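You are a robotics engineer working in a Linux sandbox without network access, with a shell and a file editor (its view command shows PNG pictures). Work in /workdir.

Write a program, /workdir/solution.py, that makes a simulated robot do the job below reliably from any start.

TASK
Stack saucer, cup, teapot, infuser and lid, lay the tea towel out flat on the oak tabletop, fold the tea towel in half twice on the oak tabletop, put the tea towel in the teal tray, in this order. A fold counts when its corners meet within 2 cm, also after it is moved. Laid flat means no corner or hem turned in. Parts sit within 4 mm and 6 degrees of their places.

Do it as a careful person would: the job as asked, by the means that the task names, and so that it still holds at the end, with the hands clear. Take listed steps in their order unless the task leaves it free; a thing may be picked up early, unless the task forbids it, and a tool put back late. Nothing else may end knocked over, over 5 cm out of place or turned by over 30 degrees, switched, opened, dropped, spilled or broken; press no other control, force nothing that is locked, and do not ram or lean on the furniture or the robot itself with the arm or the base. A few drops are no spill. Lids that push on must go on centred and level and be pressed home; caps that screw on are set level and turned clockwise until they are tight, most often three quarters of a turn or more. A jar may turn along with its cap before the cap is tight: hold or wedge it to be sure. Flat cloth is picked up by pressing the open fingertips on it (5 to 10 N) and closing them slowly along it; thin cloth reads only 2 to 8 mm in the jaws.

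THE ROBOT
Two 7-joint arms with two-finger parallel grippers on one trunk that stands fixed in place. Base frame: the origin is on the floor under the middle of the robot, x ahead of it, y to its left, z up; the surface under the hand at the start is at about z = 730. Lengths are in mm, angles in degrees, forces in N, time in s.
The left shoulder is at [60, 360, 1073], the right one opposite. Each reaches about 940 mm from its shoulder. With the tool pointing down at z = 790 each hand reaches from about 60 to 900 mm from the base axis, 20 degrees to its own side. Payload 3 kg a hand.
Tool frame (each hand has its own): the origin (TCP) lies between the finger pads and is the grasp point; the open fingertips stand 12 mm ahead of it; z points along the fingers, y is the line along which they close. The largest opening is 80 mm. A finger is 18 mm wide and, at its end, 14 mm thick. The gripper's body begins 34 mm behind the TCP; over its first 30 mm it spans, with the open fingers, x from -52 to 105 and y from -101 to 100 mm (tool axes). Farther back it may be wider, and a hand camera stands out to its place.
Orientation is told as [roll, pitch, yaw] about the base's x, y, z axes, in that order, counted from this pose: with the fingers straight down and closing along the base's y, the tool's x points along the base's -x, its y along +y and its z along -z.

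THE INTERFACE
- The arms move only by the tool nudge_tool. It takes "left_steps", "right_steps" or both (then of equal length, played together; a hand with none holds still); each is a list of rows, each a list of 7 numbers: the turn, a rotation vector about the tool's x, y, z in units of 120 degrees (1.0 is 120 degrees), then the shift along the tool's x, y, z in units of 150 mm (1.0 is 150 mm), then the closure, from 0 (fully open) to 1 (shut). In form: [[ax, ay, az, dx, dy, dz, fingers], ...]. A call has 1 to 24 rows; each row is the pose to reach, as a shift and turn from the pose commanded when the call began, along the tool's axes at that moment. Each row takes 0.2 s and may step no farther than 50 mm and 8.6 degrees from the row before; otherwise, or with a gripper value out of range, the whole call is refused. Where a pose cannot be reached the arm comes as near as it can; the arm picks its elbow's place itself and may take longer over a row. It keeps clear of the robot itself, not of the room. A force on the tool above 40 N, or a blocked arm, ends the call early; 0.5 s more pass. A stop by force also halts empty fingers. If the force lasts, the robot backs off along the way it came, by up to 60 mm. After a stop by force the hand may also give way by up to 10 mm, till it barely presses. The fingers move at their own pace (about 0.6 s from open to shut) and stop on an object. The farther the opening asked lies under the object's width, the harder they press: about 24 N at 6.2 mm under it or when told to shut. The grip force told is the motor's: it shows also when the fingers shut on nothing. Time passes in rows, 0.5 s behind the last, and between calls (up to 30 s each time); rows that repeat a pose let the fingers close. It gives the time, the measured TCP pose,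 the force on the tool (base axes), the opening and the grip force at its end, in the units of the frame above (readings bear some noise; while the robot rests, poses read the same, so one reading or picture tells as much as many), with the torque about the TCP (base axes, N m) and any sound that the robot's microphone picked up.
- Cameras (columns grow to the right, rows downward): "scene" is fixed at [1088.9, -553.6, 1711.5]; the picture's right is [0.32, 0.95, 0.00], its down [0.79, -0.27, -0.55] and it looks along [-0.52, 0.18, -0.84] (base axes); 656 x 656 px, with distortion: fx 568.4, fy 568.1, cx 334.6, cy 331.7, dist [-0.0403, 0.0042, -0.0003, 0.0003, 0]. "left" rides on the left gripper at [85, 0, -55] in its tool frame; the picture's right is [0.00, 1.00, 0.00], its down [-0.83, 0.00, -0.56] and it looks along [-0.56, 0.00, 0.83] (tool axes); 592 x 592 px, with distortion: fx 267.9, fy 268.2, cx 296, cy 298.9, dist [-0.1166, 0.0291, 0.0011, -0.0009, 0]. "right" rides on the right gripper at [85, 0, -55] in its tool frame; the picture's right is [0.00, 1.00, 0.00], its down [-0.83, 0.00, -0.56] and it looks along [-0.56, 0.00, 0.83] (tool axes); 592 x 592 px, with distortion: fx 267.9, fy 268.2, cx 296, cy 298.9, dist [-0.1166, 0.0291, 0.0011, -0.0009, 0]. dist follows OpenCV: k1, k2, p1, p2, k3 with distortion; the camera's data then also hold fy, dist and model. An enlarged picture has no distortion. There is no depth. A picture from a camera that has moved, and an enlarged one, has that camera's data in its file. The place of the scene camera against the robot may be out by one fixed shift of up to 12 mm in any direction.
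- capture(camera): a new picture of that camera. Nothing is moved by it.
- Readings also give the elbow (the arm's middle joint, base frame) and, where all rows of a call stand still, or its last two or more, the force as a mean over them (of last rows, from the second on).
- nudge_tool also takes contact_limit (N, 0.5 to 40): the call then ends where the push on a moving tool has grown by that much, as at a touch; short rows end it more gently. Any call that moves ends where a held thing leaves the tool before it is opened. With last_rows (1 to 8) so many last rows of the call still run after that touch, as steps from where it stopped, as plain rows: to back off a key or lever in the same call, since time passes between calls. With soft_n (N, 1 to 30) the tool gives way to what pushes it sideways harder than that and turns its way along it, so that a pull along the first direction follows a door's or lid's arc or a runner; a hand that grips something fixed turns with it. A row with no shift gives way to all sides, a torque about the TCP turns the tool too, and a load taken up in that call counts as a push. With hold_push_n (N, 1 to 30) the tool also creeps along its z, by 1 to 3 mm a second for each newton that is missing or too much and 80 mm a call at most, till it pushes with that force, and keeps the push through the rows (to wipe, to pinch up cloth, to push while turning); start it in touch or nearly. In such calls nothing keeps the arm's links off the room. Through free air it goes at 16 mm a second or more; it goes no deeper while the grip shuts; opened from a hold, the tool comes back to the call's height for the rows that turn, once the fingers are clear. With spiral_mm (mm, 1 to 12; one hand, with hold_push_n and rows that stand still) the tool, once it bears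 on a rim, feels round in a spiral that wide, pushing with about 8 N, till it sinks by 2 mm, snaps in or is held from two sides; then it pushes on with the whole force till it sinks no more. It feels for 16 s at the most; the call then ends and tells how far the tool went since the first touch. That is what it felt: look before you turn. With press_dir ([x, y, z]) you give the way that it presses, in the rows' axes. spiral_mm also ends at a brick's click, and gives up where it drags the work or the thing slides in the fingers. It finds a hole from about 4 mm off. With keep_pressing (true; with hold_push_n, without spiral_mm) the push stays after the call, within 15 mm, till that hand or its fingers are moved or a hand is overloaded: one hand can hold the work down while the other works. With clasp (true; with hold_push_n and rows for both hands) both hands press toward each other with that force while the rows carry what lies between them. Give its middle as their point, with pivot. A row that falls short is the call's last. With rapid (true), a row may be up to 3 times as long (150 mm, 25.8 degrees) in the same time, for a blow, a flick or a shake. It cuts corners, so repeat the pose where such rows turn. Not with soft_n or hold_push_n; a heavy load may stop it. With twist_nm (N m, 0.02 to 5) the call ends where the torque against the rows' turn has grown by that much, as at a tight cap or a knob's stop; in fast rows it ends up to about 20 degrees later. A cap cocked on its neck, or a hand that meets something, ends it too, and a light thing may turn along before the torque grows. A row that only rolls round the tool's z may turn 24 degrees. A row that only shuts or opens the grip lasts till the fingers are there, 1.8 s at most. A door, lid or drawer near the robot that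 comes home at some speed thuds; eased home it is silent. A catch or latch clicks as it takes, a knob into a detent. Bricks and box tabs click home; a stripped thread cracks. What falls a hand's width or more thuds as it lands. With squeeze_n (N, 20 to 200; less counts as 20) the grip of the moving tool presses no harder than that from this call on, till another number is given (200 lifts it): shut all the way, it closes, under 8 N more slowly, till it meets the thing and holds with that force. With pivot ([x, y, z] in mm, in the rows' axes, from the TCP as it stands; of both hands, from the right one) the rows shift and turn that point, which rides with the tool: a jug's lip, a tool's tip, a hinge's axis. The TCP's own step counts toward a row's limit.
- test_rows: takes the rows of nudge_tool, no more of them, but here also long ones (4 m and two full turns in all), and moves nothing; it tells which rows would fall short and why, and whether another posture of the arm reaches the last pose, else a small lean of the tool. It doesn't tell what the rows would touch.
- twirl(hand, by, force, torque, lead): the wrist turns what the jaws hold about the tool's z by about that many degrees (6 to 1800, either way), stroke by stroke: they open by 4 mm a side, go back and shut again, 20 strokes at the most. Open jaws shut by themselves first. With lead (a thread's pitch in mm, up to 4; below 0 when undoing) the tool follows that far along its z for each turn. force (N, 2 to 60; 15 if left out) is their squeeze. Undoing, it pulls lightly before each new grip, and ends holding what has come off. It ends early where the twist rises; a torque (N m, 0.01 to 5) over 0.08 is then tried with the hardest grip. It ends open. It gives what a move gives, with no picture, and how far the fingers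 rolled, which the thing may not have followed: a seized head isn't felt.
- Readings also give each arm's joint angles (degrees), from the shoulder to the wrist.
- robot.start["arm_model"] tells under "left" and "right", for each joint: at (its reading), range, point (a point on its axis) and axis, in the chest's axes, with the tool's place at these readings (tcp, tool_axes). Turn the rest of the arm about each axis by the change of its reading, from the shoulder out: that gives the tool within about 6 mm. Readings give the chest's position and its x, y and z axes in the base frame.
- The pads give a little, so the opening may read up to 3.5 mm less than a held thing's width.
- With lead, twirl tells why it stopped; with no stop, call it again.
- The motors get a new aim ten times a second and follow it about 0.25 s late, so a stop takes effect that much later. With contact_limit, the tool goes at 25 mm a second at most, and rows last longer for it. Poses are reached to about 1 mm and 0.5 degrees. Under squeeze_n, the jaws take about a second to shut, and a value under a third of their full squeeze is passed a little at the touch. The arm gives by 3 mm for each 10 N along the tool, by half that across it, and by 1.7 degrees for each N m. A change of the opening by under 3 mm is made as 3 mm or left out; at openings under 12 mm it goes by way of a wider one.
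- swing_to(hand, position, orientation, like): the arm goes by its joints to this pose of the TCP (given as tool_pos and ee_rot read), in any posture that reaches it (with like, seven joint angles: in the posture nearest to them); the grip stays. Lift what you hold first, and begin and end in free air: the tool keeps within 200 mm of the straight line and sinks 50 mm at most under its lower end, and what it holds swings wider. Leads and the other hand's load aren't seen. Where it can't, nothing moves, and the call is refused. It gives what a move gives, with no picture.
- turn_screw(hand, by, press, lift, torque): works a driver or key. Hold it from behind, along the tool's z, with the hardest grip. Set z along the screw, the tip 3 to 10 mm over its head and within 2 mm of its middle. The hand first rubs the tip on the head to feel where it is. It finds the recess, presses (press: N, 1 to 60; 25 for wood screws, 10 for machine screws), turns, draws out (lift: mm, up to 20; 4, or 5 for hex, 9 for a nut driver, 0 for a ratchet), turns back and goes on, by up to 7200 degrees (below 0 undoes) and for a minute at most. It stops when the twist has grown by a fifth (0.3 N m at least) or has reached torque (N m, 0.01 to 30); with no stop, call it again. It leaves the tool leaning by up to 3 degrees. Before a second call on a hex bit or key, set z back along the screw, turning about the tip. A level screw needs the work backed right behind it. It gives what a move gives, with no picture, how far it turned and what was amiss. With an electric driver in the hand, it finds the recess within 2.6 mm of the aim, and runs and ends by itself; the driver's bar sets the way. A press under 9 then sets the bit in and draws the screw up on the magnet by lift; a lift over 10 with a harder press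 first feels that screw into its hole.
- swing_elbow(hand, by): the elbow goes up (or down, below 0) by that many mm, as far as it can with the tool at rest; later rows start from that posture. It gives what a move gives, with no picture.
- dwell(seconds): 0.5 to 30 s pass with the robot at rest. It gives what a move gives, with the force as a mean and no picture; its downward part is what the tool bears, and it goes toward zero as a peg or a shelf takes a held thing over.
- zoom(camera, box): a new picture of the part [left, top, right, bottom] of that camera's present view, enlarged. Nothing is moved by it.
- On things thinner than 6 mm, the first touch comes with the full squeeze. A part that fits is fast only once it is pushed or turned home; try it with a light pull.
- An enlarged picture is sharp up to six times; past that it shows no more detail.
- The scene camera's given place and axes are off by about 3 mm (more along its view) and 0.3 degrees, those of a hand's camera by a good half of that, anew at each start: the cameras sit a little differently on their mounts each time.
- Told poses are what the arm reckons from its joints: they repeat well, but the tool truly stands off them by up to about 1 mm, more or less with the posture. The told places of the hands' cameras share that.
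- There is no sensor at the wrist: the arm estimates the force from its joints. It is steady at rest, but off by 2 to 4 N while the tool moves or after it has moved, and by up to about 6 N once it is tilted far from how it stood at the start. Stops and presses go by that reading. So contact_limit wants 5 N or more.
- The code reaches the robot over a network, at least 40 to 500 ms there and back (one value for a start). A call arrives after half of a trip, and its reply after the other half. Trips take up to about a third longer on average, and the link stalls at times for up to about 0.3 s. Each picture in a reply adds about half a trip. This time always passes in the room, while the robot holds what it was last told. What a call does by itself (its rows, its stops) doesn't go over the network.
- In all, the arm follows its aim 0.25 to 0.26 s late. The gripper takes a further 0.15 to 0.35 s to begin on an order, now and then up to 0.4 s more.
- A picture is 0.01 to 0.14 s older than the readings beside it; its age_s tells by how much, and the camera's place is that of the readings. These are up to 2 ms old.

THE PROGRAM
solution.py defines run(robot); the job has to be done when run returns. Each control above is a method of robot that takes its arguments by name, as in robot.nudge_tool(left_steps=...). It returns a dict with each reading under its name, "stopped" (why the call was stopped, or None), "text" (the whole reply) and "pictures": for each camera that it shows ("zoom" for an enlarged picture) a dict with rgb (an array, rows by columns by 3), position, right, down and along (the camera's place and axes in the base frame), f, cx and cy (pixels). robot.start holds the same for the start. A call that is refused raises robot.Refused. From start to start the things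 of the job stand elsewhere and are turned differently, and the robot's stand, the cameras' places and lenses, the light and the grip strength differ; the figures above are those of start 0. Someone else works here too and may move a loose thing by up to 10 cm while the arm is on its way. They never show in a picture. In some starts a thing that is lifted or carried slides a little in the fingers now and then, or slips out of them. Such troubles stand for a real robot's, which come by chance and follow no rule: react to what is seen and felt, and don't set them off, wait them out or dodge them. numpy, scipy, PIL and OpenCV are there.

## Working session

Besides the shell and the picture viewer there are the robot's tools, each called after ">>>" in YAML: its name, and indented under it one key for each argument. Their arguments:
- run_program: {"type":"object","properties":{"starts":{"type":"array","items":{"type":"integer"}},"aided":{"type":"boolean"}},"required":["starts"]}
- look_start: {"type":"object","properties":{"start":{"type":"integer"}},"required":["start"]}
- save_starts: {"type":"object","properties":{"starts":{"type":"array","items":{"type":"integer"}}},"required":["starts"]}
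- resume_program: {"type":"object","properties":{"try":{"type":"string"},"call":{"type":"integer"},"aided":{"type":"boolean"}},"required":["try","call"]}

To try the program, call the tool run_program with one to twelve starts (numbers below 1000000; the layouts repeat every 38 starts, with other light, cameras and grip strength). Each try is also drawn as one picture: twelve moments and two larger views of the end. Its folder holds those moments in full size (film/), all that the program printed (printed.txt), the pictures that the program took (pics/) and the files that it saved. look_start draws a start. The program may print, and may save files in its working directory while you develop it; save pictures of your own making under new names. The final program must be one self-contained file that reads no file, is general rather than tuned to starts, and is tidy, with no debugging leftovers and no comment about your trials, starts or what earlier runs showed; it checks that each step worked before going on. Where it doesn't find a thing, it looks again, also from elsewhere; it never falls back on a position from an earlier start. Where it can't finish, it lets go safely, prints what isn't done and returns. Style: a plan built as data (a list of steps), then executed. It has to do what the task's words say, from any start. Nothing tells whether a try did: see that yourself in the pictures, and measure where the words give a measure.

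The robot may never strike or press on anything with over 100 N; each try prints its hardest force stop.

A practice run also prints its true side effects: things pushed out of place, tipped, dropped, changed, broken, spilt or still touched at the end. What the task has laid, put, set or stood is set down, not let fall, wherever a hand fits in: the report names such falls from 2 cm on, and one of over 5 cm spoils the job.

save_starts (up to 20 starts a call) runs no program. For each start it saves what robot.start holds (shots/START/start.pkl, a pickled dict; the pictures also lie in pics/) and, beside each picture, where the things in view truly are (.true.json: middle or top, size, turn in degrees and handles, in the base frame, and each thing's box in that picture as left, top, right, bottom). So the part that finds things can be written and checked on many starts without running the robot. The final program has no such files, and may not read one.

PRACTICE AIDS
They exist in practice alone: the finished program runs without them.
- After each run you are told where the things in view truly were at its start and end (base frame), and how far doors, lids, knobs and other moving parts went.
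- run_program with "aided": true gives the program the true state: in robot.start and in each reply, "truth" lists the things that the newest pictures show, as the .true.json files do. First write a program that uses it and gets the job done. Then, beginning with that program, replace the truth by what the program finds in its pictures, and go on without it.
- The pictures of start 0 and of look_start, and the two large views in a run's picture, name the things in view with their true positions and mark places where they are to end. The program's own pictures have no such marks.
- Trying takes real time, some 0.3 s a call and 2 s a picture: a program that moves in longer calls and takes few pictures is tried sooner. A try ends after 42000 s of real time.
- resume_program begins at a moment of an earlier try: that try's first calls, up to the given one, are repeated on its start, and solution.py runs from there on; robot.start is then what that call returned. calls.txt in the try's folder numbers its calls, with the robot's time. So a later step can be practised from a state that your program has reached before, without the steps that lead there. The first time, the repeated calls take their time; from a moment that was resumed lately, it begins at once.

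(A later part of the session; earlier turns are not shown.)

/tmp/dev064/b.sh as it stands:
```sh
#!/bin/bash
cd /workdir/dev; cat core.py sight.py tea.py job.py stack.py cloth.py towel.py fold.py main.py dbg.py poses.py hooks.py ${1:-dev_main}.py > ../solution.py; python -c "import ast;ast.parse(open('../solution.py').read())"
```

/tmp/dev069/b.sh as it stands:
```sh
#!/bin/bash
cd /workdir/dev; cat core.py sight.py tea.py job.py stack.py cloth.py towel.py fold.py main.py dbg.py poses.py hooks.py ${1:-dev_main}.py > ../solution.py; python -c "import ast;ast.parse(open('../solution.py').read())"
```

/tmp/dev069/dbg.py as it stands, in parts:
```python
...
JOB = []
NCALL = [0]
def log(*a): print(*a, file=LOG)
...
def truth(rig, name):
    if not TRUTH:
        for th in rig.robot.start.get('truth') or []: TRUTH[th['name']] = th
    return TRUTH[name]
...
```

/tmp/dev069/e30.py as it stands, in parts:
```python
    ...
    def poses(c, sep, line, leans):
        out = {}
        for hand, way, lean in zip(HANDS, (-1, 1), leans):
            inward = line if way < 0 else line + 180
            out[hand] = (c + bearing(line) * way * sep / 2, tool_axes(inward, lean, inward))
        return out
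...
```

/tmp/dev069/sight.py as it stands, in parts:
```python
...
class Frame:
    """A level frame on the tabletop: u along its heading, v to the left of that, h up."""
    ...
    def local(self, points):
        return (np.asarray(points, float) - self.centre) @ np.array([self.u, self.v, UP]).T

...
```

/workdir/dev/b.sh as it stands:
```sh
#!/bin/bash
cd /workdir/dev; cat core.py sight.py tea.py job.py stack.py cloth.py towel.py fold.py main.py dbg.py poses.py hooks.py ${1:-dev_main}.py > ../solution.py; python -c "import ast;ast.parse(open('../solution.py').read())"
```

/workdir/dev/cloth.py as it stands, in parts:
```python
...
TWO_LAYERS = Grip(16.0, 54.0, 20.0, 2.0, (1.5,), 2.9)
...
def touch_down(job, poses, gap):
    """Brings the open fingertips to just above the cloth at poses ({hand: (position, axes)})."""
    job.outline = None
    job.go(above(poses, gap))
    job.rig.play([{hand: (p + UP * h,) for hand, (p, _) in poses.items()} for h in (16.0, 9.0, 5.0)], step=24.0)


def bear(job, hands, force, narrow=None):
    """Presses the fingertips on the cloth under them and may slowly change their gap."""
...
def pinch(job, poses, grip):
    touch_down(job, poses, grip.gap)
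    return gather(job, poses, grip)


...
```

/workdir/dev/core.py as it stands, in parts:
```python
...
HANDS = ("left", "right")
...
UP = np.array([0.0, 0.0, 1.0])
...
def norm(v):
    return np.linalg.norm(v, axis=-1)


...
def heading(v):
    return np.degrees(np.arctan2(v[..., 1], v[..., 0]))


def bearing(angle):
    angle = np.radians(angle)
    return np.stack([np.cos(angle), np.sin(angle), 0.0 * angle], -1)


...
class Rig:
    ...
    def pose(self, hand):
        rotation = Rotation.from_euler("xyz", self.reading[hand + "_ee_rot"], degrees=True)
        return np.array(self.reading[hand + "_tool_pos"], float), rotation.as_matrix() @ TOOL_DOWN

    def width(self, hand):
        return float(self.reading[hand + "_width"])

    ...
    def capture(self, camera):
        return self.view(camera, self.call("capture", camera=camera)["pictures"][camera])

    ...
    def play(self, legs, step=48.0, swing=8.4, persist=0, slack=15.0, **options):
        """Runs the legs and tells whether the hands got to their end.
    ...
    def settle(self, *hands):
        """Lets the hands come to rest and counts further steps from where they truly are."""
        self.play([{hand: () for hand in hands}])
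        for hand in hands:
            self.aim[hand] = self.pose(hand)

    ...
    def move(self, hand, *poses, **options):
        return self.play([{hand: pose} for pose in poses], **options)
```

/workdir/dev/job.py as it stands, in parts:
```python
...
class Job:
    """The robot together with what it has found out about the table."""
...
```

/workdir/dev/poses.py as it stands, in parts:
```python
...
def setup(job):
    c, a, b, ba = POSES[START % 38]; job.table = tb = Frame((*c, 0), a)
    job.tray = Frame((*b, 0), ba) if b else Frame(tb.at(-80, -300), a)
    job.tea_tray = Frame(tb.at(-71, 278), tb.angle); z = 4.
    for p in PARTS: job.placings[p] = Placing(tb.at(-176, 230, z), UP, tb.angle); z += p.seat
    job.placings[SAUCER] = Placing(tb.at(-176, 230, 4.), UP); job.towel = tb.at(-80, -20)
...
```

```bash
cd /workdir; grep -E "capture|zoom|MISS" runs/073_start620/log.txt runs/075_start620/log.txt | cut -c1-130 | sed 's/runs.//; s/_start620.log.txt//' | head -40; grep -E "^#(9|10|11|12|13|14|15|16|17|18|19) |gathered" runs/076_start620/log.txt | cut -c1-150; grep -E "F\[.*, (8|9|10)\.[0-9]+\] w(39|40)" runs/076_start620/log.txt | tail -6 | cut -c1-150; cat /tmp/cr.py | head -20
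```

```text
073:   > MISS before [[-3,-138,5],[-1,135,1],[3,139,1],[2,-137,1]] f1 [7,6] max 277 top 13 w [] t 491.5
073:   > MISS crease [[-2,-138,6],[-2,135,1],[3,139,1],[1,-136,1]] f1 [6,6] max 276 top 19 w [4.0] t 503.6
073:   > MISS tent [[-3,-135,6],[-1,132,1],[4,136,1],[0,-133,1]] f1 [6,6] max 270 top 78 w [3.8] t 505.1
073:#10 capture right real=2 
073:   > MISS hem [[0,-115,6],[-4,107,2],[1,121,1],[3,-113,1]] f1 [6,15] max 236 top 78 w [3.8, 6.5] t 521.8
073:   > MISS down [[3,2,1],[9,-5,4],[-8,-1,3],[-4,4,1]] f1 [8,17] max 17 top 34 w [3.8, 4.8] t 531.5
073:#27 capture right real=4 
073:#29 capture right real=2 
073:   > MISS fold [[4,1,1],[7,-5,5],[-7,0,2],[-3,5,1]] f1 [8,15] max 14 top 19 w [] t 546.3
075:   > MISS before [[-3,-138,5],[-1,135,1],[3,139,1],[2,-137,1]] f1 [7,6] max 277 top 13 w [] t 491.5
075:   > MISS crease [[-2,-138,6],[0,134,1],[3,137,1],[-1,-133,1]] f1 [7,4] max 274 top 19 w [2.2] t 503.8
075:   > MISS tent [[-2,-134,3],[-1,130,2],[3,135,1],[0,-131,1]] f1 [4,7] max 269 top 108 w [2.2] t 505.4
075:#10 capture right real=1 
075:   > MISS hem [[-3,-121,3],[0,117,2],[4,122,1],[-1,-119,1]] f1 [4,6] max 242 top 108 w [2.2, 3.5] t 517.
075:   > MISS down [[5,1,1],[7,-3,5],[-10,-1,2],[-2,4,1]] f1 [8,17] max 17 top 32 w [2.2, 3.0] t 526.2
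075:#27 capture right real=1 
075:#29 capture right real=1 
075:   > MISS fold [[3,-1,1],[9,-1,5],[-7,1,3],[-5,1,1]] f1 [8,17] max 16 top 22 w [] t 540.1
   > gathered TRUE[[-163,-168,6],[-172,104,1],[-168,107,1],[-159,-166,1]] 0.49
#9 nudge_tool L[4] [697.6, 98.9, 745.7] [0.5, 0.0, -132.1] F[0.8, -0.49, -1.66] w2.2/30 t=505.2 real=6 
#10 nudge_tool L[4] [687.0, 88.5, 814.5] [0.4, 0.0, -132.1] F[0.1, 0.1, -2.7] w2.2/30 t=506.6 real=4 
#11 nudge_tool R[1] [591.9, -16.5, 805.7] [0.1, -10.1, 47.1] F[-0.53, -1.11, 1.72] w53.8/0 t=507.4 real=2 
#12 nudge_tool R[4] [591.8, -16.1, 750.7] [0.1, -10.1, 47.1] F[-0.2, -1.1, 1.5] w53.8/0 t=508.8 real=4 
#13 nudge_tool R[14] [592.5, -15.3, 746.3] [-0.1, -10.3, 47.4] F[-0.75, -1.08, 7.69] w19.2/2 q[25,43,7,112,-7,15,-11] t=512.9 real=13 
   > gathered TRUE[[-138,-153,6],[-159,84,1],[-157,88,1],[-137,-151,1]] 0.38
#14 nudge_tool R[1] [592.5, -15.3, 746.3] [-0.1, -10.3, 47.4] F[-2.17, -0.28, 8.87] w19.2/2 t=513.7 real=3 
#15 nudge_tool R[2] [591.7, -16.0, 747.7] [-0.1, -10.2, 47.3] F[-0.3, -0.5, 1.3] w18.8/0 t=514.7 real=4 
#16 nudge_tool R[1] [591.8, -16.0, 747.8] [-0.1, -10.2, 47.3] F[-0.42, -0.52, 1.18] w18.8/0 t=515.5 real=3 
#17 nudge_tool R[4] [591.8, -15.9, 748.2] [-0.1, -10.2, 47.3] F[-0.24, -0.58, 1.39] w4.5/33 t=517.3 real=7 
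#18 nudge_tool L[3] [696.8, 98.4, 765.5] [0.6, 0.0, -132.1] F[-0.3, -1.3, 0.4] w2.2/30 R[3] [592.4, -16.2, 768.3] [-0.1, -10.2, 47.3] F[-0.6, -0.1, 0.
#85 nudge_tool L[1] [749.2, 16.8, 746.4] [-0.5, 0.3, 48.1] F[-2.07, -0.91, 9.16] w39.8/0 t=627.9 real=2 
#91 nudge_tool L[6] [703.0, 57.2, 746.2] [0.1, -0.3, 48.1] F[-0.56, -0.25, 8.12] w40.0/0 t=634.4 real=6 
#92 nudge_tool L[1] [703.0, 57.2, 746.2] [0.1, -0.3, 48.1] F[-0.58, -0.06, 8.81] w40.0/0 t=635.2 real=2 
#98 nudge_tool L[6] [658.9, 97.4, 745.9] [0.0, 0.2, 47.5] F[-2.27, 0.1, 8.42] w39.8/0 t=641.8 real=4 
# crops round the towel from saved pictures: cr.py cols size RUN:N ...
import sys,pickle,cv2,numpy as np
cols,size=int(sys.argv[1]),int(sys.argv[2]); ims=[]
for a in sys.argv[3:]:
    run,n=a.split(':'); f='/workdir/runs/%s/shots/%03d'%(run,int(n)); im=cv2.imread(f+'.png'); d=pickle.load(open(f+'.pkl','rb'))
    if d['control']=='capture' and d['camera']!='scene':
        x=im.astype(float); m=((np.log(x[...,1]+4)*2-np.log(x[...,0]+4)-np.log(x[...,2]+4))>0.7).astype(np.uint8)
        k,lab,st,_=cv2.connectedComponentsWithStats(m)
        if k>1:
            i=1+np.argmax(st[1:,4]); x0,y0,w,h=st[i,:4]; r=max(w,h)//2+14; cx,cy=x0+w//2,y0+h//2
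            im=cv2.copyMakeBorder(im,400,400,400,400,0)[cy-r+400:cy+r+400,cx-r+400:cx+r+400]
    im=cv2.resize(im,(size,size),interpolation=cv2.INTER_CUBIC if im.shape[0]<size else cv2.INTER_AREA); cv2.putText(im,a[-9:],(4,16),0,0.5,(0,0,255),1); ims.append(im)
ims+=[np.zeros_like(ims[0])]*(-len(ims)%cols)
cv2.imwrite('/workdir/view/a.png',np.vstack([np.hstack(ims[i:i+cols]) for i in range(0,len(ims),cols)]))
```

```bash
cd /workdir; grep -E "^#[0-9]+ capture (left|right)" runs/076_start620/log.txt | tail -2; python /tmp/cr.py 3 420 073_start620:10 075_start620:10 072_start617:583 069_start596:550 069_start577:322 072_start608:410
```

```text
#76 capture right real=1 
#78 capture right real=1 
```

View /workdir/view/a.png

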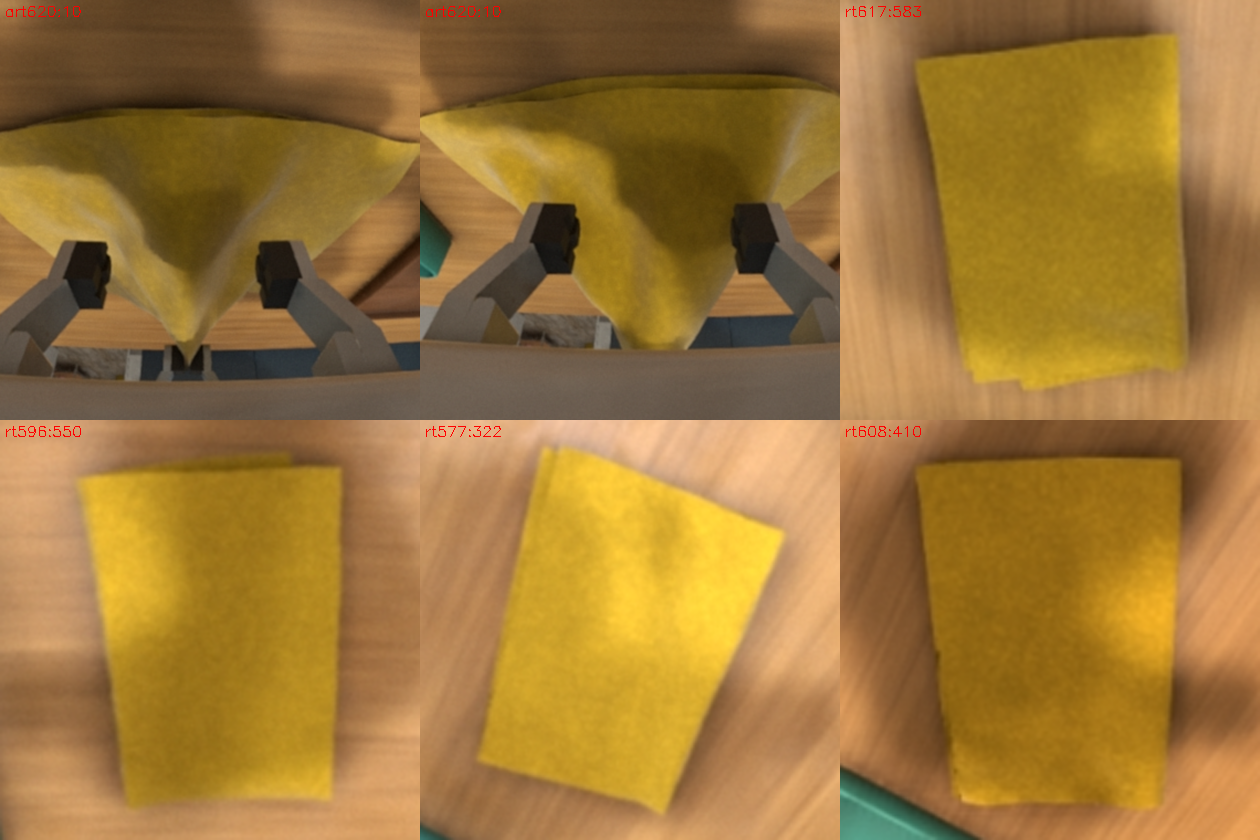

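```bash
cd /workdir; cat > /tmp/f3.py <<'E'
import sys,re,glob,json,numpy as np
N=np.linalg.norm
for f in sorted(sum((glob.glob('/workdir/runs/%s_start*/log.txt'%r) for r in sys.argv[1:]),[])):
    on=False; seq=[]
    for l in open(f):
        if l.startswith('#'): n=int(l[1:].split()[0])
        if 'STEP' in l:
            if seq: print(f.split('runs/')[1][:12].replace('_start',':'),n0,' '.join(seq))
            on='half again' in l; seq=[]; n0=n if on else 0; first=True
        m=re.search(r'MISS pinched (\[\[.*?\]\])',l)
        if m and not on:
            C=np.array(json.loads(m[1])); inner=[0,1] if C[0,0]>0 else [2,3]; outer=[2,3] if C[0,0]>0 else [0,1]
        if not on: continue
        m=re.search(r'> (ends|pinch) .*TRUE(\[\[.*?\]\])',l)
        if m:
            C=np.array(json.loads(m[2])); o,i=N(C[outer[0]]-C[outer[1]]),N(C[inner[0]]-C[inner[1]])
            if m[1]=='ends': seq.append('| %d/%d'%(o,i))
            else: seq.append('>%d/%d %s'%(o,i,re.findall(r'\((\d+\.\d)',l)))
        m=re.search(r'MISS fold .* max (\d+)',l)
        if m: seq.append('=> '+m[1])
E
python /tmp/f3.py 069 072 | sed "s/'//g; s/, /,/g" | cut -c1-170
```

```text
069:571 252 | 276/274 >235/236 [7.3,2.1] | 272/273 >244/243 [4.7,2.4] | 274/271 >241/240 [6.2,3.0] => 18
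069:571 753 | 273/273 >236/237 [7.0,2.3] | 270/271 >221/231 [5.1,2.1] | 265/274 >218/232 [4.5,2.5]
069:573 364 | 273/276 >240/242 [4.6,4.1] => 20
069:573 591 | 274/277 >241/273 [2.8,2.2] | 268/277 >239/254 [3.1,2.3] | 267/276 >234/238 [3.0,3.5] => 22
069:573 814 | 273/277 >239/267 [3.8,2.3] | 263/274 >239/261 [4.6,2.6] | 266/277
069:577 295 | 275/275 >236/236 [3.4,4.6] => 28
069:577 525 | 274/276 >243/245 [4.6,5.3] => 17
069:577 730 | 275/274 >238/240 [3.8,4.6] => 17
069:578 619 | 269/276 >241/263 [2.8,2.4] | 257/278 >265/278 [2.2,0.0] | 270/279 >270/277 [1.6,0.0]
069:579 245 | 275/276 >237/242 [3.8,3.4] => 17
069:579 576 | 276/275 >241/259 [3.0,2.3] | 271/277 >241/263 [3.8,2.3] | 271/276 >239/264 [3.8,2.3]
069:579 781 | 275/276 >242/268 [3.0,2.3] | 263/277 >242/259 [2.7,2.3] | 269/275 >238/240 [6.1,3.8] => 23
069:582 409 | 269/276 >237/266 [2.7,2.7] | 255/275 >238/255 [10.5,2.3] | 260/276 >227/240 [11.3,13.3] => 191
069:582 651 | 274/275 >238/240 [3.9,4.3] => 21
069:596 492 | 277/273 >236/242 [3.5,2.3] | 266/265 >232/229 [5.5,3.1] => 29
069:596 832 | 274/277 >227/223 [3.5,3.1] => 20
072:608 367 | 275/276 >241/242 [3.7,3.2] => 13
072:608 600 | 274/271 >220/231 [2.6,3.6] | 269/269 >234/235 [3.2,3.7] => 15
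072:608 868 | 274/271 >235/241 [3.1,2.7] | 270/271 >226/225 [7.8,3.4]
072:609 247 | 274/275 >237/238 [4.1,4.6] => 13
072:609 475 | 275/276 >240/271 [2.2,2.5] | 257/278 >239/254 [2.4,2.5] | 265/275 >234/239 [3.4,4.1] => 12
072:609 759 | 273/277 >241/273 [2.1,2.4] | 265/277 >241/262 [3.6,2.2] | 267/276 >241/261 [2.2,2.4]
072:610 297 | 277/262 >241/248 [2.1,2.4] | 265/262 >242/247 [5.2,2.4] | 269/264 >242/251 [4.2,2.4]
072:610 514 | 274/275 >241/270 [2.4,2.4] | 260/275 >241/260 [2.1,2.4] | 258/275 >241/255 [2.4,2.4]
072:610 725 | 276/275 >233/242 [3.8,3.1] => 22
072:611 255 | 274/276 >237/241 [6.5,6.7] => 15
072:611 481 | 275/276 >235/242 [3.8,3.1] => 20
072:613 500 | 272/274
072:613 697 | 269/276 >229/237 [2.5,13.6]
072:615 249 | 273/276 >233/233 [3.4,3.4] => 23
072:615 573 | 274/275 >238/261 [3.7,2.2] | 263/276 >238/258 [3.4,1.9] | 264/276 >230/240 [3.8,12.0] => 114
072:617 315 | 271/274 >229/238 [3.4,3.8] => 30
072:617 555 | 269/274 >217/234 [3.6,3.1] => 41
072:617 829 | 274/275 >219/240 [3.4,3.1] => 43
072:620 290 | 274/275 >239/253 [2.5,2.2] | 266/273 >232/235 [7.2,2.5] | 270/273 >234/237 [2.5,4.5]
072:620 496 | 278/275 >231/240 [3.8,3.0] => 19
072:623 296 | 264/269 >233/253 [2.2,3.3] | 268/275 >233/256 [2.2,3.7] | 268/274 >240/253 [2.2,3.3]
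072:623 550 | 272/270 >236/259 [2.2,6.3] | 265/275 >238/255 [2.2,3.3] | 262/273 >238/254 [2.2,3.3]
072:623 828 | 273/274 >242/261 [3.7,2.2] | 269/275 >219/236 [3.3,4.4] => 31
072:634 267 | 274/278 >236/242 [3.4,3.3] => 15
072:634 452 | 275/279 >218/241 [3.0,2.5] | 238/262 >187/233 [7.8,3.6] => 54
072:634 873 | 269/277 >232/267 [4.2,2.2] | 262/276 >231/241 [5.0,4.3] => 18
072:640 275 | 274/272 >239/240 [4.5,3.4] => 18
072:640 657 | 273/276 >237/238 [3.8,3.4] => 16
072:640 884 | 273/273 >239/263 [2.3,4.0] | 267/276 >218/224 [5.2,4.3] => 18
```

```bash
cd /workdir; cat > /tmp/f4.py <<'E'
import sys,re,glob,json,numpy as np
N=np.linalg.norm
P=eval(re.search(r'POSES = (.*)',open('/workdir/dev/poses.py').read())[1]); R=[]
for f in sorted(sum((glob.glob('/workdir/runs/%s_start*/log.txt'%r) for r in sys.argv[1:]),[])):
    on=False; H={}; st=int(f.split('start')[1].split('/')[0]); c,a=P[st%38][:2]; a=np.radians(a); M=np.array([[np.cos(a),np.sin(a)],[-np.sin(a),np.cos(a)]])
    for l in open(f):
        if l.startswith('#'):
            n=int(l[1:].split()[0])
            for m in re.finditer(r'([LR])\[\d+\] (\[.*?\]) (\[.*?\]) F(\[.*?\]) w([\d.]+)',l): H[m[1]]=(np.array(eval(m[2])),eval(m[3]),eval(m[4]),float(m[5]))
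        if 'STEP' in l: on='half again' in l
        m=re.search(r'MISS pinched (\[\[.*?\]\])',l)
        if m and not on:
            C=np.array(json.loads(m[1])); inner=[0,1] if C[0,0]>0 else [2,3]; outer=[2,3] if C[0,0]>0 else [0,1]
        if not on: continue
        m=re.search(r'> (ends|gathered|pinch) .*TRUE(\[\[.*?\]\])',l)
        if m:
            C=np.array(json.loads(m[2])); o,i=N(C[outer[0]]-C[outer[1]]),N(C[inner[0]]-C[inner[1]])
            if m[1]=='ends': e=(o,i); continue
            h=min(H,key=lambda h:N(M@(H[h][0][:2]-c)-C.mean(0)[:2]))
            if m[1]=='gathered': g=(o,i); G=H[h]; continue
            R.append((int(g[0]-o),'%s %4d'%(f.split('runs/')[1][:12].replace('_start',':'),n),h,'lean%3d'%H[h][1][1],'F%4.1f z%.1f w%.0f'%(G[2][2],G[0][2]-740,G[3]),'rise %.1f F%4.1f'%(H[h][0][2]-G[0][2],H[h][2][2]),'%d/%d>%d/%d>%d/%d'%(*e,*g,o,i),'w',H[h][3]))
for r in sorted(R): print(*r)
E
python /tmp/f4.py 072 | cut -c1-120
```

```text
-7 072:609  537 R lean -9 F18.4 z6.1 w19 rise 1.3 F 2.2 257/278>231/240>239/254 w 2.5
-6 072:610  586 R lean  0 F 8.0 z4.8 w18 rise 2.4 F-0.4 258/275>234/242>241/255 w 2.4
-3 072:623  858 R lean -9 F14.6 z6.9 w18 rise 1.8 F 0.7 273/274>239/252>242/261 w 2.2
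-2 072:615  616 R lean-10 F18.3 z6.0 w20 rise 9.0 F-0.9 263/276>236/249>238/258 w 1.9
-2 072:623  638 L lean-10 F11.0 z7.1 w19 rise 2.2 F 2.3 262/273>235/240>238/254 w 2.2
-1 072:623  383 L lean  0 F 7.9 z5.9 w18 rise 1.3 F 0.1 268/274>238/245>240/253 w 2.2
-1 072:640  688 R lean  9 F15.2 z5.5 w20 rise 7.9 F-1.2 273/276>235/238>237/238 w 3.4
0 072:608  396 R lean -9 F15.0 z6.0 w19 rise 2.3 F 0.1 275/276>241/242>241/242 w 3.2
0 072:610  557 R lean-10 F 5.3 z6.2 w19 rise 1.8 F-0.5 260/275>242/251>241/260 w 2.4
0 072:620  358 R lean -9 F21.0 z6.5 w20 rise 0.2 F 4.5 270/273>235/237>234/237 w 4.5
0 072:634  918 R lean -9 F18.3 z5.7 w20 rise 8.9 F-2.6 262/276>231/242>231/241 w 4.3
0 072:640  301 R lean  0 F15.1 z4.3 w19 rise 8.8 F-0.0 274/272>240/238>239/240 w 3.4
1 072:609  569 R lean-10 F 9.8 z6.2 w18 rise 1.0 F 3.2 265/275>235/242>234/239 w 4.1
2 072:611  269 R lean -9 F14.8 z6.1 w20 rise 0.9 F-0.4 274/276>239/243>237/241 w 6.7
2 072:615  586 R lean -9 F 5.4 z6.3 w19 rise 2.5 F-1.4 274/275>241/258>238/261 w 2.2
2 072:634  282 R lean-10 F15.1 z6.1 w20 rise 7.8 F-0.1 274/278>239/243>236/242 w 3.3
2 072:634  889 R lean-10 F14.9 z5.9 w20 rise 8.1 F-0.2 269/277>235/254>232/267 w 2.2
3 072:608  665 L lean-19 F 3.7 z7.3 w19 rise 0.8 F 0.3 269/269>237/235>234/235 w 3.2
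3 072:609  277 R lean-10 F15.1 z6.2 w20 rise 0.7 F 1.8 274/275>241/240>237/238 w 4.6
3 072:615  646 R lean-10 F 6.2 z6.0 w19 rise 2.2 F-1.2 264/276>233/240>230/240 w 12.0
3 072:620  330 R lean -9 F18.1 z6.3 w19 rise 0.8 F 3.7 266/273>236/237>232/235 w 2.5
4 072:609  506 R lean-10 F 5.2 z6.5 w20 rise 2.3 F 0.6 275/276>245/263>240/271 w 2.5
4 072:611  495 R lean-10 F14.8 z5.9 w19 rise 0.9 F 0.3 275/276>239/241>235/242 w 3.1
5 072:613  730 R lean-20 F14.1 z7.1 w19 rise 1.2 F 2.1 269/276>234/239>229/237 w 13.6
6 072:610  339 R lean  0 F 6.0 z4.8 w18 rise 2.8 F-1.1 265/262>249/246>242/247 w 2.4
6 072:640  915 L lean-10 F 4.4 z7.0 w18 rise 0.8 F 0.1 273/273>246/263>239/263 w 2.3
7 072:615  262 R lean -9 F14.2 z6.0 w20 rise 1.8 F 0.1 273/276>240/243>233/233 w 3.4
7 072:617  330 R lean-10 F 4.7 z6.2 w19 rise 2.3 F-0.3 271/274>237/242>229/238 w 3.8
7 072:620  303 R lean -9 F14.8 z6.5 w20 rise 0.8 F 1.8 274/275>247/250>239/253 w 2.2
7 072:623  583 L lean -9 F15.5 z6.9 w19 rise 0.8 F 1.4 272/270>244/256>236/259 w 2.2
8 072:609  789 R lean-10 F 5.2 z6.5 w18 rise 2.1 F 1.2 273/277>250/266>241/273 w 2.4
8 072:610  737 R lean -9 F13.8 z5.7 w20 rise 0.7 F 2.8 276/275>242/243>233/242 w 3.1
8 072:623  326 L lean  0 F15.9 z5.6 w19 rise 0.9 F 2.4 264/269>242/248>233/253 w 2.2
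8 072:623  611 L lean-10 F 9.1 z7.1 w18 rise 2.2 F-0.3 265/275>247/253>238/255 w 2.2
9 072:620  508 R lean-10 F13.9 z6.5 w20 rise 0.7 F 3.5 278/275>241/248>231/240 w 3.0
10 072:609  821 R lean-10 F 6.1 z6.5 w18 rise 1.2 F-0.2 265/277>251/261>241/262 w 2.2
10 072:609  852 R lean-10 F 7.5 z6.5 w19 rise 2.1 F 0.4 267/276>251/259>241/261 w 2.4
11 072:608  899 L lean-10 F14.8 z6.0 w19 rise 0.2 F 3.2 274/271>246/247>235/241 w 3.1
11 072:608  930 L lean -9 F18.0 z6.1 w20 rise 0.2 F 5.9 270/271>238/236>226/225 w 7.8
11 072:610  310 R lean-10 F 4.6 z6.0 w18 rise 1.6 F 0.8 277/262>253/246>241/248 w 2.4
11 072:610  368 R lean-10 F 6.8 z6.0 w20 rise 2.5 F-0.3 269/264>254/250>242/251 w 2.4
11 072:610  527 R lean  0 F 4.8 z4.8 w21 rise 2.0 F-1.4 274/275>253/268>241/270 w 2.4
11 072:623  354 L lean  0 F20.6 z5.7 w21 rise 0.1 F 3.7 268/275>244/254>233/256 w 2.2
17 072:623  888 R lean-10 F 9.0 z7.1 w18 rise 2.9 F 0.9 269/275>237/242>219/236 w 4.4
17 072:640  947 L lean-10 F18.2 z6.6 w20 rise 9.3 F 0.9 267/276>235/242>218/224 w 5.2
19 072:617  569 R lean-10 F14.7 z6.1 w20 rise 0.5 F 3.9 269/274>236/239>217/234 w 3.1
19 072:634  497 R lean-10 F 5.3 z6.0 w19 rise 3.0 F 3.3 238/262>206/232>187/233 w 3.6
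20 072:617  844 R lean-10 F14.0 z6.0 w20 rise 0.3 F 3.6 274/275>239/243>219/240 w 3.1
21 072:608  633 L lean-20 F 4.4 z7.4 w19 rise 1.4 F 1.4 274/271>241/239>220/231 w 2.6
23 072:634  467 R lean -9 F14.9 z5.8 w20 rise 8.9 F-1.8 275/279>241/244>218/241 w 2.5
```

```bash
cd /workdir/runs; f(){ awk -v a=$2 -v b=$3 '/^#/{n=substr($1,2)+0} n>=a && n<=b' $1/log.txt | sed -E 's/real=[0-9]+//; s/nudge_tool //; s/ q\[[^]]*\]//g; s/([LR]\[[0-9]+\]) \[[^,]*, [^,]*, ([0-9.]*)\] \[[^]]*\] F\[[^,]*, [^,]*, ([^]]*)\]/\1 z\2 F\3/g; s/; the commanded pose is now the measured one//' | cut -c1-230; echo; }; f 072_start609 500 506; f 072_start610 304 310; f 072_start634 276 282; f 072_start617 838 844;  f 072_start634 461 467
```

```text
#500 L[4] z744.4 F2.1 w53.8/0 R[4] z750.6 F0.4 w54.0/0 t=904.8  
#501 L[14] z744.4 F14.9 w18.6/0 R[14] z746.9 F14.88 w17.6/0 t=909.3  STOP stopped in row 14 (left hand): the held thing left the tool
#502 L[1] z744.1 F3.7 w18.6/0 R[1] z746.5 F5.2 w19.6/0 t=910.8  
   > gathered TRUE[[-220,87,1],[-160,-170,1],[-166,-165,5],[-226,73,2]] 0.48
#503 L[1] z744.1 F3.67 w18.6/0 R[1] z746.5 F5.23 w19.6/0 t=911.8  
#504 L[2] z745.5 F-0.6 w18.5/0 R[2] z748.6 F0.5 w19.7/0 t=912.9  
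#505 L[1] z745.8 F-0.6 w18.5/0 R[1] z748.7 F0.52 w19.7/0 t=913.9  
#506 L[4] z746.1 F-0.3 w2.2/31 R[4] z748.8 F0.57 w2.5/21 t=916.1  
   > pinch 1.50 ((2.20 30.70) (2.50 21.00)) TRUE[[-213,91,1],[-152,-174,1],[-162,-163,4],[-219,71,2]] 0.48

#304 L[4] z748.2 F0.9 w53.9/0 R[4] z750.8 F0.4 w53.9/0 t=590.4  
#305 L[14] z744.7 F14.4 w18.2/0 R[14] z746.4 F13.73 w18.5/0 t=594.6  STOP stopped in row 14 (right hand): the held thing left the tool
#306 L[1] z744.6 F4.4 w18.2/1 R[1] z746.0 F4.6 w18.5/0 t=596.4  
   > gathered TRUE[[-162,-155,5],[-164,98,3],[-160,104,1],[-142,-142,1]] 0.47
#307 L[1] z744.6 F4.49 w18.2/1 R[1] z746.0 F4.51 w18.5/0 t=597.5  
#308 L[2] z745.8 F-0.9 w17.1/0 R[2] z747.5 F0.7 w18.5/0 t=599.3  
#309 L[1] z745.8 F-0.98 w19.9/0 R[1] z747.6 F0.75 w18.5/0 t=600.4  
#310 L[4] z746.3 F-0.81 w2.1/25 R[4] z747.6 F0.77 w2.4/25 t=603.0  
   > pinch 1.50 ((2.10 24.90) (2.40 24.60)) TRUE[[-163,-146,2],[-167,95,2],[-161,107,1],[-140,-141,1]] 0.47

#276 L[4] z750.6 F2.1 w53.7/0 R[4] z750.4 F0.4 w53.7/0 t=536.1  
#277 L[14] z744.9 F14.27 w20.6/3 R[14] z746.1 F15.12 w19.8/1 t=541.6  
   > gathered TRUE[[-88,-140,3],[-83,99,3],[-81,107,1],[-88,-136,1]] 0.46
#278 L[1] z744.9 F16.98 w20.6/2 R[1] z746.0 F15.7 w19.6/1 t=542.7  
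#279 L[2] z745.2 F1.3 w19.3/0 R[2] z747.3 F0.2 w19.5/0 t=544.4  STOP stopped in row 2 (left hand): the held thing left the tool
#280 L[1] z753.1 F0.0 w19.5/0 R[1] z753.7 F-1.0 w19.3/0 t=545.5  
#281 L[1] z753.2 F-0.45 w19.5/0 R[1] z753.6 F-0.45 w19.3/0 t=546.6  
#282 L[4] z753.3 F-0.3 w3.4/23 R[4] z753.9 F-0.09 w3.3/24 t=550.1  
   > pinch 1.50 ((3.40 22.80) (3.30 24.00)) TRUE[[-93,-138,3],[-85,98,3],[-84,106,1],[-92,-136,1]] 0.45

#838 L[1] z803.8 F-0.61 w53.5/0 R[1] z805.3 F0.2 w53.9/0 t=1484.8  
#839 L[4] z748.9 F0.2 w53.5/0 R[4] z750.9 F-0.1 w53.9/0 t=1486.3  
#840 L[14] z744.7 F14.42 w20.1/3 R[14] z746.0 F14.02 w19.8/2 t=1490.0  
   > gathered TRUE[[-153,-152,3],[-161,91,1],[-163,98,3],[-157,-141,12]] 0.47
#841 L[1] z744.7 F16.72 w19.9/3 R[1] z746.0 F15.69 w19.8/2 t=1490.9  
#842 L[2] z745.1 F4.1 w19.5/0 R[2] z746.3 F2.4 w19.2/1 t=1492.0  
#843 L[1] z745.1 F4.19 w19.5/0 R[1] z746.2 F2.4 w19.2/1 t=1492.9  
#844 L[4] z744.8 F3.28 w3.4/40 R[4] z746.3 F3.62 w3.1/35 t=1495.6  
   > pinch 1.50 ((3.40 39.90) (3.10 35.40)) TRUE[[-156,-149,4],[-161,91,1],[-166,92,4],[-162,-127,12]] 0.44

#461 L[4] z750.8 F1.3 w53.9/0 R[4] z750.5 F0.2 w54.0/0 t=900.5  
#462 L[14] z744.9 F14.06 w20.2/3 R[14] z745.8 F14.92 w19.8/2 t=904.9  
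   > gathered TRUE[[-73,-144,2],[-81,100,1],[-80,112,1],[-95,-129,1]] 0.46
#463 L[1] z744.9 F16.43 w20.2/2 R[1] z745.8 F15.92 w19.8/2 t=906.0  
#464 L[2] z745.5 F2.0 w19.3/0 R[2] z746.8 F-0.3 w19.1/0 t=907.0  STOP stopped in row 2 (left hand): the held thing left the tool
#465 L[1] z752.8 F-0.9 w19.2/0 R[1] z753.7 F-2.1 w18.9/0 t=908.1  
#466 L[1] z753.5 F-1.2 w19.2/0 R[1] z753.8 F-1.95 w18.9/0 t=909.2  
#467 L[4] z754.0 F-0.97 w3.0/23 R[4] z754.7 F-1.76 w2.5/16 t=916.5  
   > pinch 1.50 ((3.00 23.40) (2.50 16.50)) TRUE[[-76,-134,3],[-74,107,1],[-76,107,2],[-100,-110,1]] 0.42
```

```bash
cd /workdir; cat > dev/e44.py <<'E'

RUN = int(re.search(r'(\d+)_start', os.getcwd()).group(1))
def run(robot):
    try:
        job = Job(robot); JOB.append(job); setup(job); rig = job.rig
        rig.gap = dict(left=54.0, right=54.0)
        poses = {h: (rig.aim[h][0] - UP * 60.0, rig.aim[h][1]) for h in HANDS}
        C0 = np.array(truth(rig, 'tea towel')['own_corners'], float); C = C0.mean(0)
        hem, cre = sorted(HANDS, key=lambda h: norm(poses[h][0] - C))
        job.crease = heading(poses[cre][0] - poses[hem][0])
        def snap(what):
            rig.capture(hem); C = np.array(truth(rig, 'tea towel')['own_corners'], float); L = Frame(rig.pose(hem)[0], job.crease).local(C)
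            log('   > RES', what, NCALL[0], str(L.round().astype(int).tolist()).replace(' ', ''), rig.width(hem), rig.reading[hem + '_finger_force'], rig.pose(hem)[0][2])
        h = 70.0
        pinch(job, {cre: poses[cre]}, TWO_LAYERS)
        p = rig.aim[cre][0]; toward = -bearing(job.crease)
        rig.play([{cre: (p + UP * h + toward * (180.0 - np.sqrt(180.0 ** 2 - h ** 2)),)}], step=20.0, persist=2)
        touch_down(job, {hem: poses[hem]}, 54.0)
        bear(job, [hem], 9.0); snap('down')
        for gap in (40.0, 30.0, 20.0):
            bear(job, [hem], 9.0, gap); snap('gap %d' % gap)
        rig.settle(hem); rig.move(hem, (rig.aim[hem][0] + UP * 5.5,), ()); snap('risen')
        for gap in (13.0, 1.5):
            rig.play([{hem: (None, None, gap), 'rows': 3}, {hem: ()}], persist=2); snap('gap %d' % gap)
        q = rig.aim[hem][0]
        for up in (20.0, 45.0, 70.0, 100.0, 150.0):
            rig.play([{cre: (p + UP * up,), hem: (q + UP * up,)}, {hem: ()}], step=20.0, persist=2); snap('up %d' % up)
    except Exception:
        import traceback; log(traceback.format_exc())
E
bash dev/b.sh e44
```

```text
(no output)
```

>>> resume_program:
  try: "072_start620"
  call: 296
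  aided: true

```text
start 620: the program ran to its end; ended at 542 s after 35 calls; force stops 0; side effects: ts towel is still touched; picture: runs/077_start620/film.png
truly, at the start (base frame, mm): blue-rimmed saucer middle [392.0, 152.0, 741.0], turned -45.0 degrees; wide teacup middle [488.0, 248.0, 759.0], turned 135.0 degrees; little teapot middle [496.0, 364.0, 770.0], turned -45.0 degrees; tea infuser middle [355.0, 288.0, 758.0], turned -45.0 degrees; teapot lid middle [293.0, 227.0, 748.0], turned -45.0 degrees; tea towel middle [610.0, 62.0, 748.0], its own corners [[541.0, 33.0, 731.0], [546.0, -38.0, 731.0], [641.0, -14.0, 759.0], [624.0, 179.0, 752.0]], 24% lying open; oak tabletop top [680.0, 114.0, 730.0], turned -45.0 degrees; basket top [817.0, -166.0, 734.0], turned -47.0 degrees; wooden tea tray middle [433.0, 260.0, 737.0], turned -45.0 degrees; teal tray middle [817.0, -166.0, 747.0], turned -47.0 degrees; coffee mill drawer middle [811.0, 589.0, 944.0], slid to -0.0 (shut 0.0, open 70.0); coffee mill middle [792.0, 608.0, 982.0], turned 45.0 degrees
truly, at the end (base frame, mm): blue-rimmed saucer middle [392.0, 152.0, 741.0], turned -45.0 degrees; wide teacup middle [383.0, 141.0, 764.0], turned -135.0 degrees; little teapot middle [392.0, 150.0, 817.0], turned 47.0 degrees; tea infuser middle [390.0, 151.0, 837.0], turned -46.0 degrees; teapot lid middle [390.0, 151.0, 869.0], turned -93.0 degrees; tea towel middle [647.0, 41.0, 829.0], its own corners [[591.0, -30.0, 766.0], [567.0, -18.0, 777.0], [576.0, -25.0, 762.0], [591.0, -21.0, 764.0]], 9% lying open; oak tabletop top [680.0, 114.0, 730.0], turned -45.0 degrees; basket top [817.0, -166.0, 734.0], turned -47.0 degrees; teal tray middle [817.0, -166.0, 747.0], turned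 -47.0 degrees; wooden tea tray middle [433.0, 260.0, 737.0], turned -45.0 degrees; cover board middle [974.0, 72.0, 607.0], turned -45.0 degrees
truly, parts that move: coffee mill drawer slides from 0 (shut) to 70 (open) mm: -0 at the start, -0 to -0 on the way, -0 at the end
```

```bash
cd /workdir; grep -E "RES|Trace|Error" runs/077_start620/log.txt | cut -c1-150; cat > /tmp/full.py <<'E'
import sys,cv2,numpy as np
cols,size,run=int(sys.argv[1]),int(sys.argv[2]),sys.argv[3]; ims=[]
for n in sys.argv[4:]:
    im=cv2.resize(cv2.imread('/workdir/runs/%s/shots/%03d.png'%(run,int(n))),(size,size),interpolation=cv2.INTER_AREA); cv2.putText(im,n,(4,16),0,0.5,(0,0,255),1); ims.append(im)
ims+=[np.zeros_like(ims[0])]*(-len(ims)%cols)
cv2.imwrite('/workdir/view/a.png',np.vstack([np.hstack(ims[i:i+cols]) for i in range(0,len(ims),cols)]))
E
python /tmp/full.py 4 370 077_start620 $(grep RES runs/077_start620/log.txt | sed -E 's/.* ([0-9]+) \[\[.*/\1/')
```

```text
   > RES down 12 [[9,-136,5],[4,135,2],[6,137,1],[12,-133,1]] 53.8 0.0 746.4
   > RES gap 40 14 [[7,-130,6],[1,128,2],[4,130,1],[10,-127,1]] 38.5 0.3 746.4
   > RES gap 30 16 [[6,-125,6],[-1,123,2],[1,125,1],[8,-121,1]] 30.5 0.0 746.4
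   > RES gap 20 18 [[2,-120,6],[-5,118,2],[-3,121,1],[5,-117,1]] 20.0 0.0 746.3
   > RES risen 21 [[3,-120,6],[-3,119,2],[-1,121,1],[6,-117,1]] 20.2 0.4 747.1
   > RES gap 13 23 [[4,-120,6],[-3,119,2],[-1,121,1],[6,-117,1]] 13.5 0.5 747.4
   > RES gap 1 25 [[3,-120,6],[-4,113,2],[-2,119,1],[6,-117,1]] 5.0 36.8 748.1
   > RES up 20 27 [[0,-119,6],[-11,102,3],[-9,111,1],[3,-116,1]] 5.0 37.1 767.1
   > RES up 45 29 [[-11,-105,6],[-18,89,2],[-16,99,1],[-8,-102,1]] 5.0 37.4 791.9
   > RES up 70 31 [[-17,-83,3],[-21,61,2],[-21,73,1],[-14,-81,1]] 5.0 36.9 817.0
   > RES up 100 33 [[-16,-49,2],[-22,28,6],[-22,40,1],[-12,-46,1]] 5.0 36.7 847.0
   > RES up 150 35 [[-12,-14,36],[-19,9,47],[-18,-2,32],[-4,-7,34]] 5.0 36.6 897.8
```

View /workdir/view/a.png

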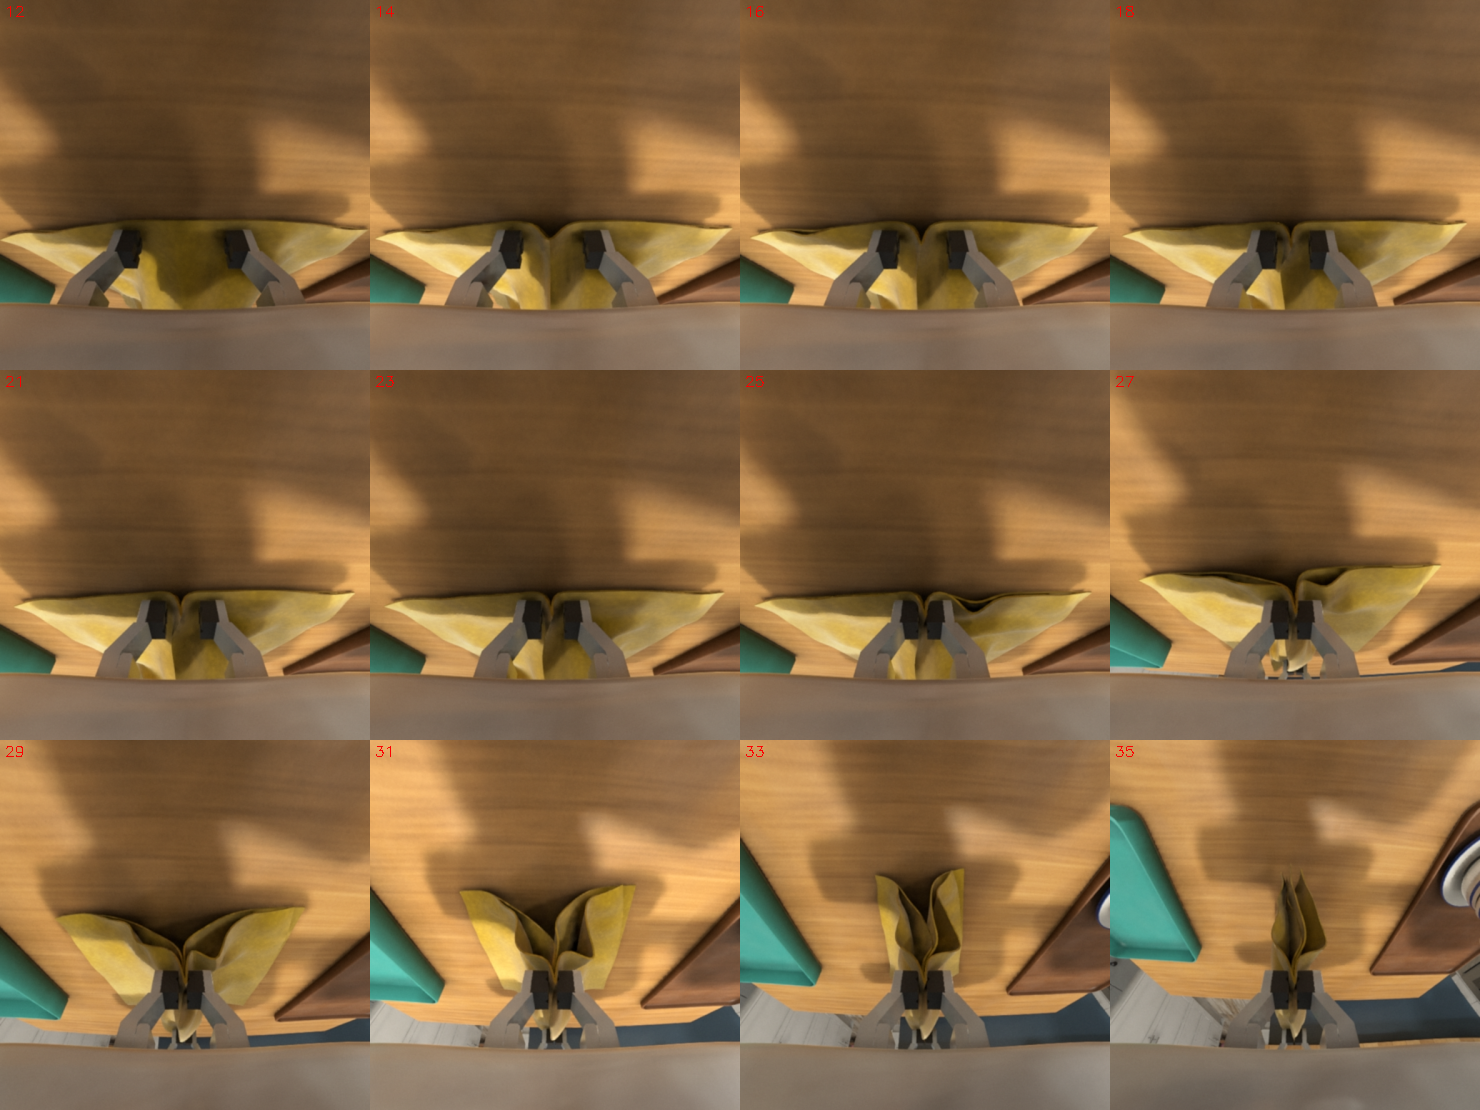

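```bash
cd /workdir/runs; for g in 3.30 5.30 2.00; do echo "== $g"; grep -h "> pinch $g" 072_*/log.txt | grep -oE "\([0-9.]+ -?[0-9.]+\)" | tr -d '()' | sort -n | awk '{printf "%.1f/%.0f ",$1,$2}'; echo; done
```

```text
== 3.30
2.5/26 2.9/2 2.9/4 3.0/0 3.0/2 3.0/2 3.0/2 3.0/2 3.0/2 3.1/1 3.1/1 3.1/1 3.1/1 3.1/2 3.1/2 3.1/2 3.1/2 3.1/2 3.1/2 3.2/1 3.2/1 3.2/1 3.2/1 3.2/1 3.2/2 3.2/2 3.3/0 3.3/0 3.3/1 3.3/1 3.3/2 3.3/2 3.3/2 3.4/0 3.4/0 3.4/0 3.4/0 3.4/0 3.4/0 3.4/0 3.4/1 3.4/1 3.4/1 3.4/1 3.5/0 3.5/0 3.5/0 3.5/0 3.5/1 3.5/1 3.6/0 3.6/0 3.6/1 3.6/1 3.6/1 3.6/1 3.7/1 3.7/1 3.8/0 3.8/0 3.8/1 3.8/1 3.8/1 5.2/5 
== 5.30
4.3/0 4.4/0 4.5/0 4.5/0 4.6/0 4.8/0 4.8/0 4.8/0 4.9/0 4.9/0 5.0/0 5.0/0 5.2/0 5.2/0 5.2/0 5.2/0 5.2/0 5.2/0 5.2/11 5.2/6 5.3/14 5.3/14 5.5/1 5.5/18 5.6/3 5.8/3 
== 2.00
0.8/0 1.2/0 1.4/0 1.9/42 1.9/42 1.9/42 2.0/0 2.1/0 2.1/0 2.1/0 2.1/31 2.1/31 2.1/40 2.1/40 2.1/40 3.1/0 3.2/5 3.6/7 4.2/10 4.7/8 7.5/0 
```

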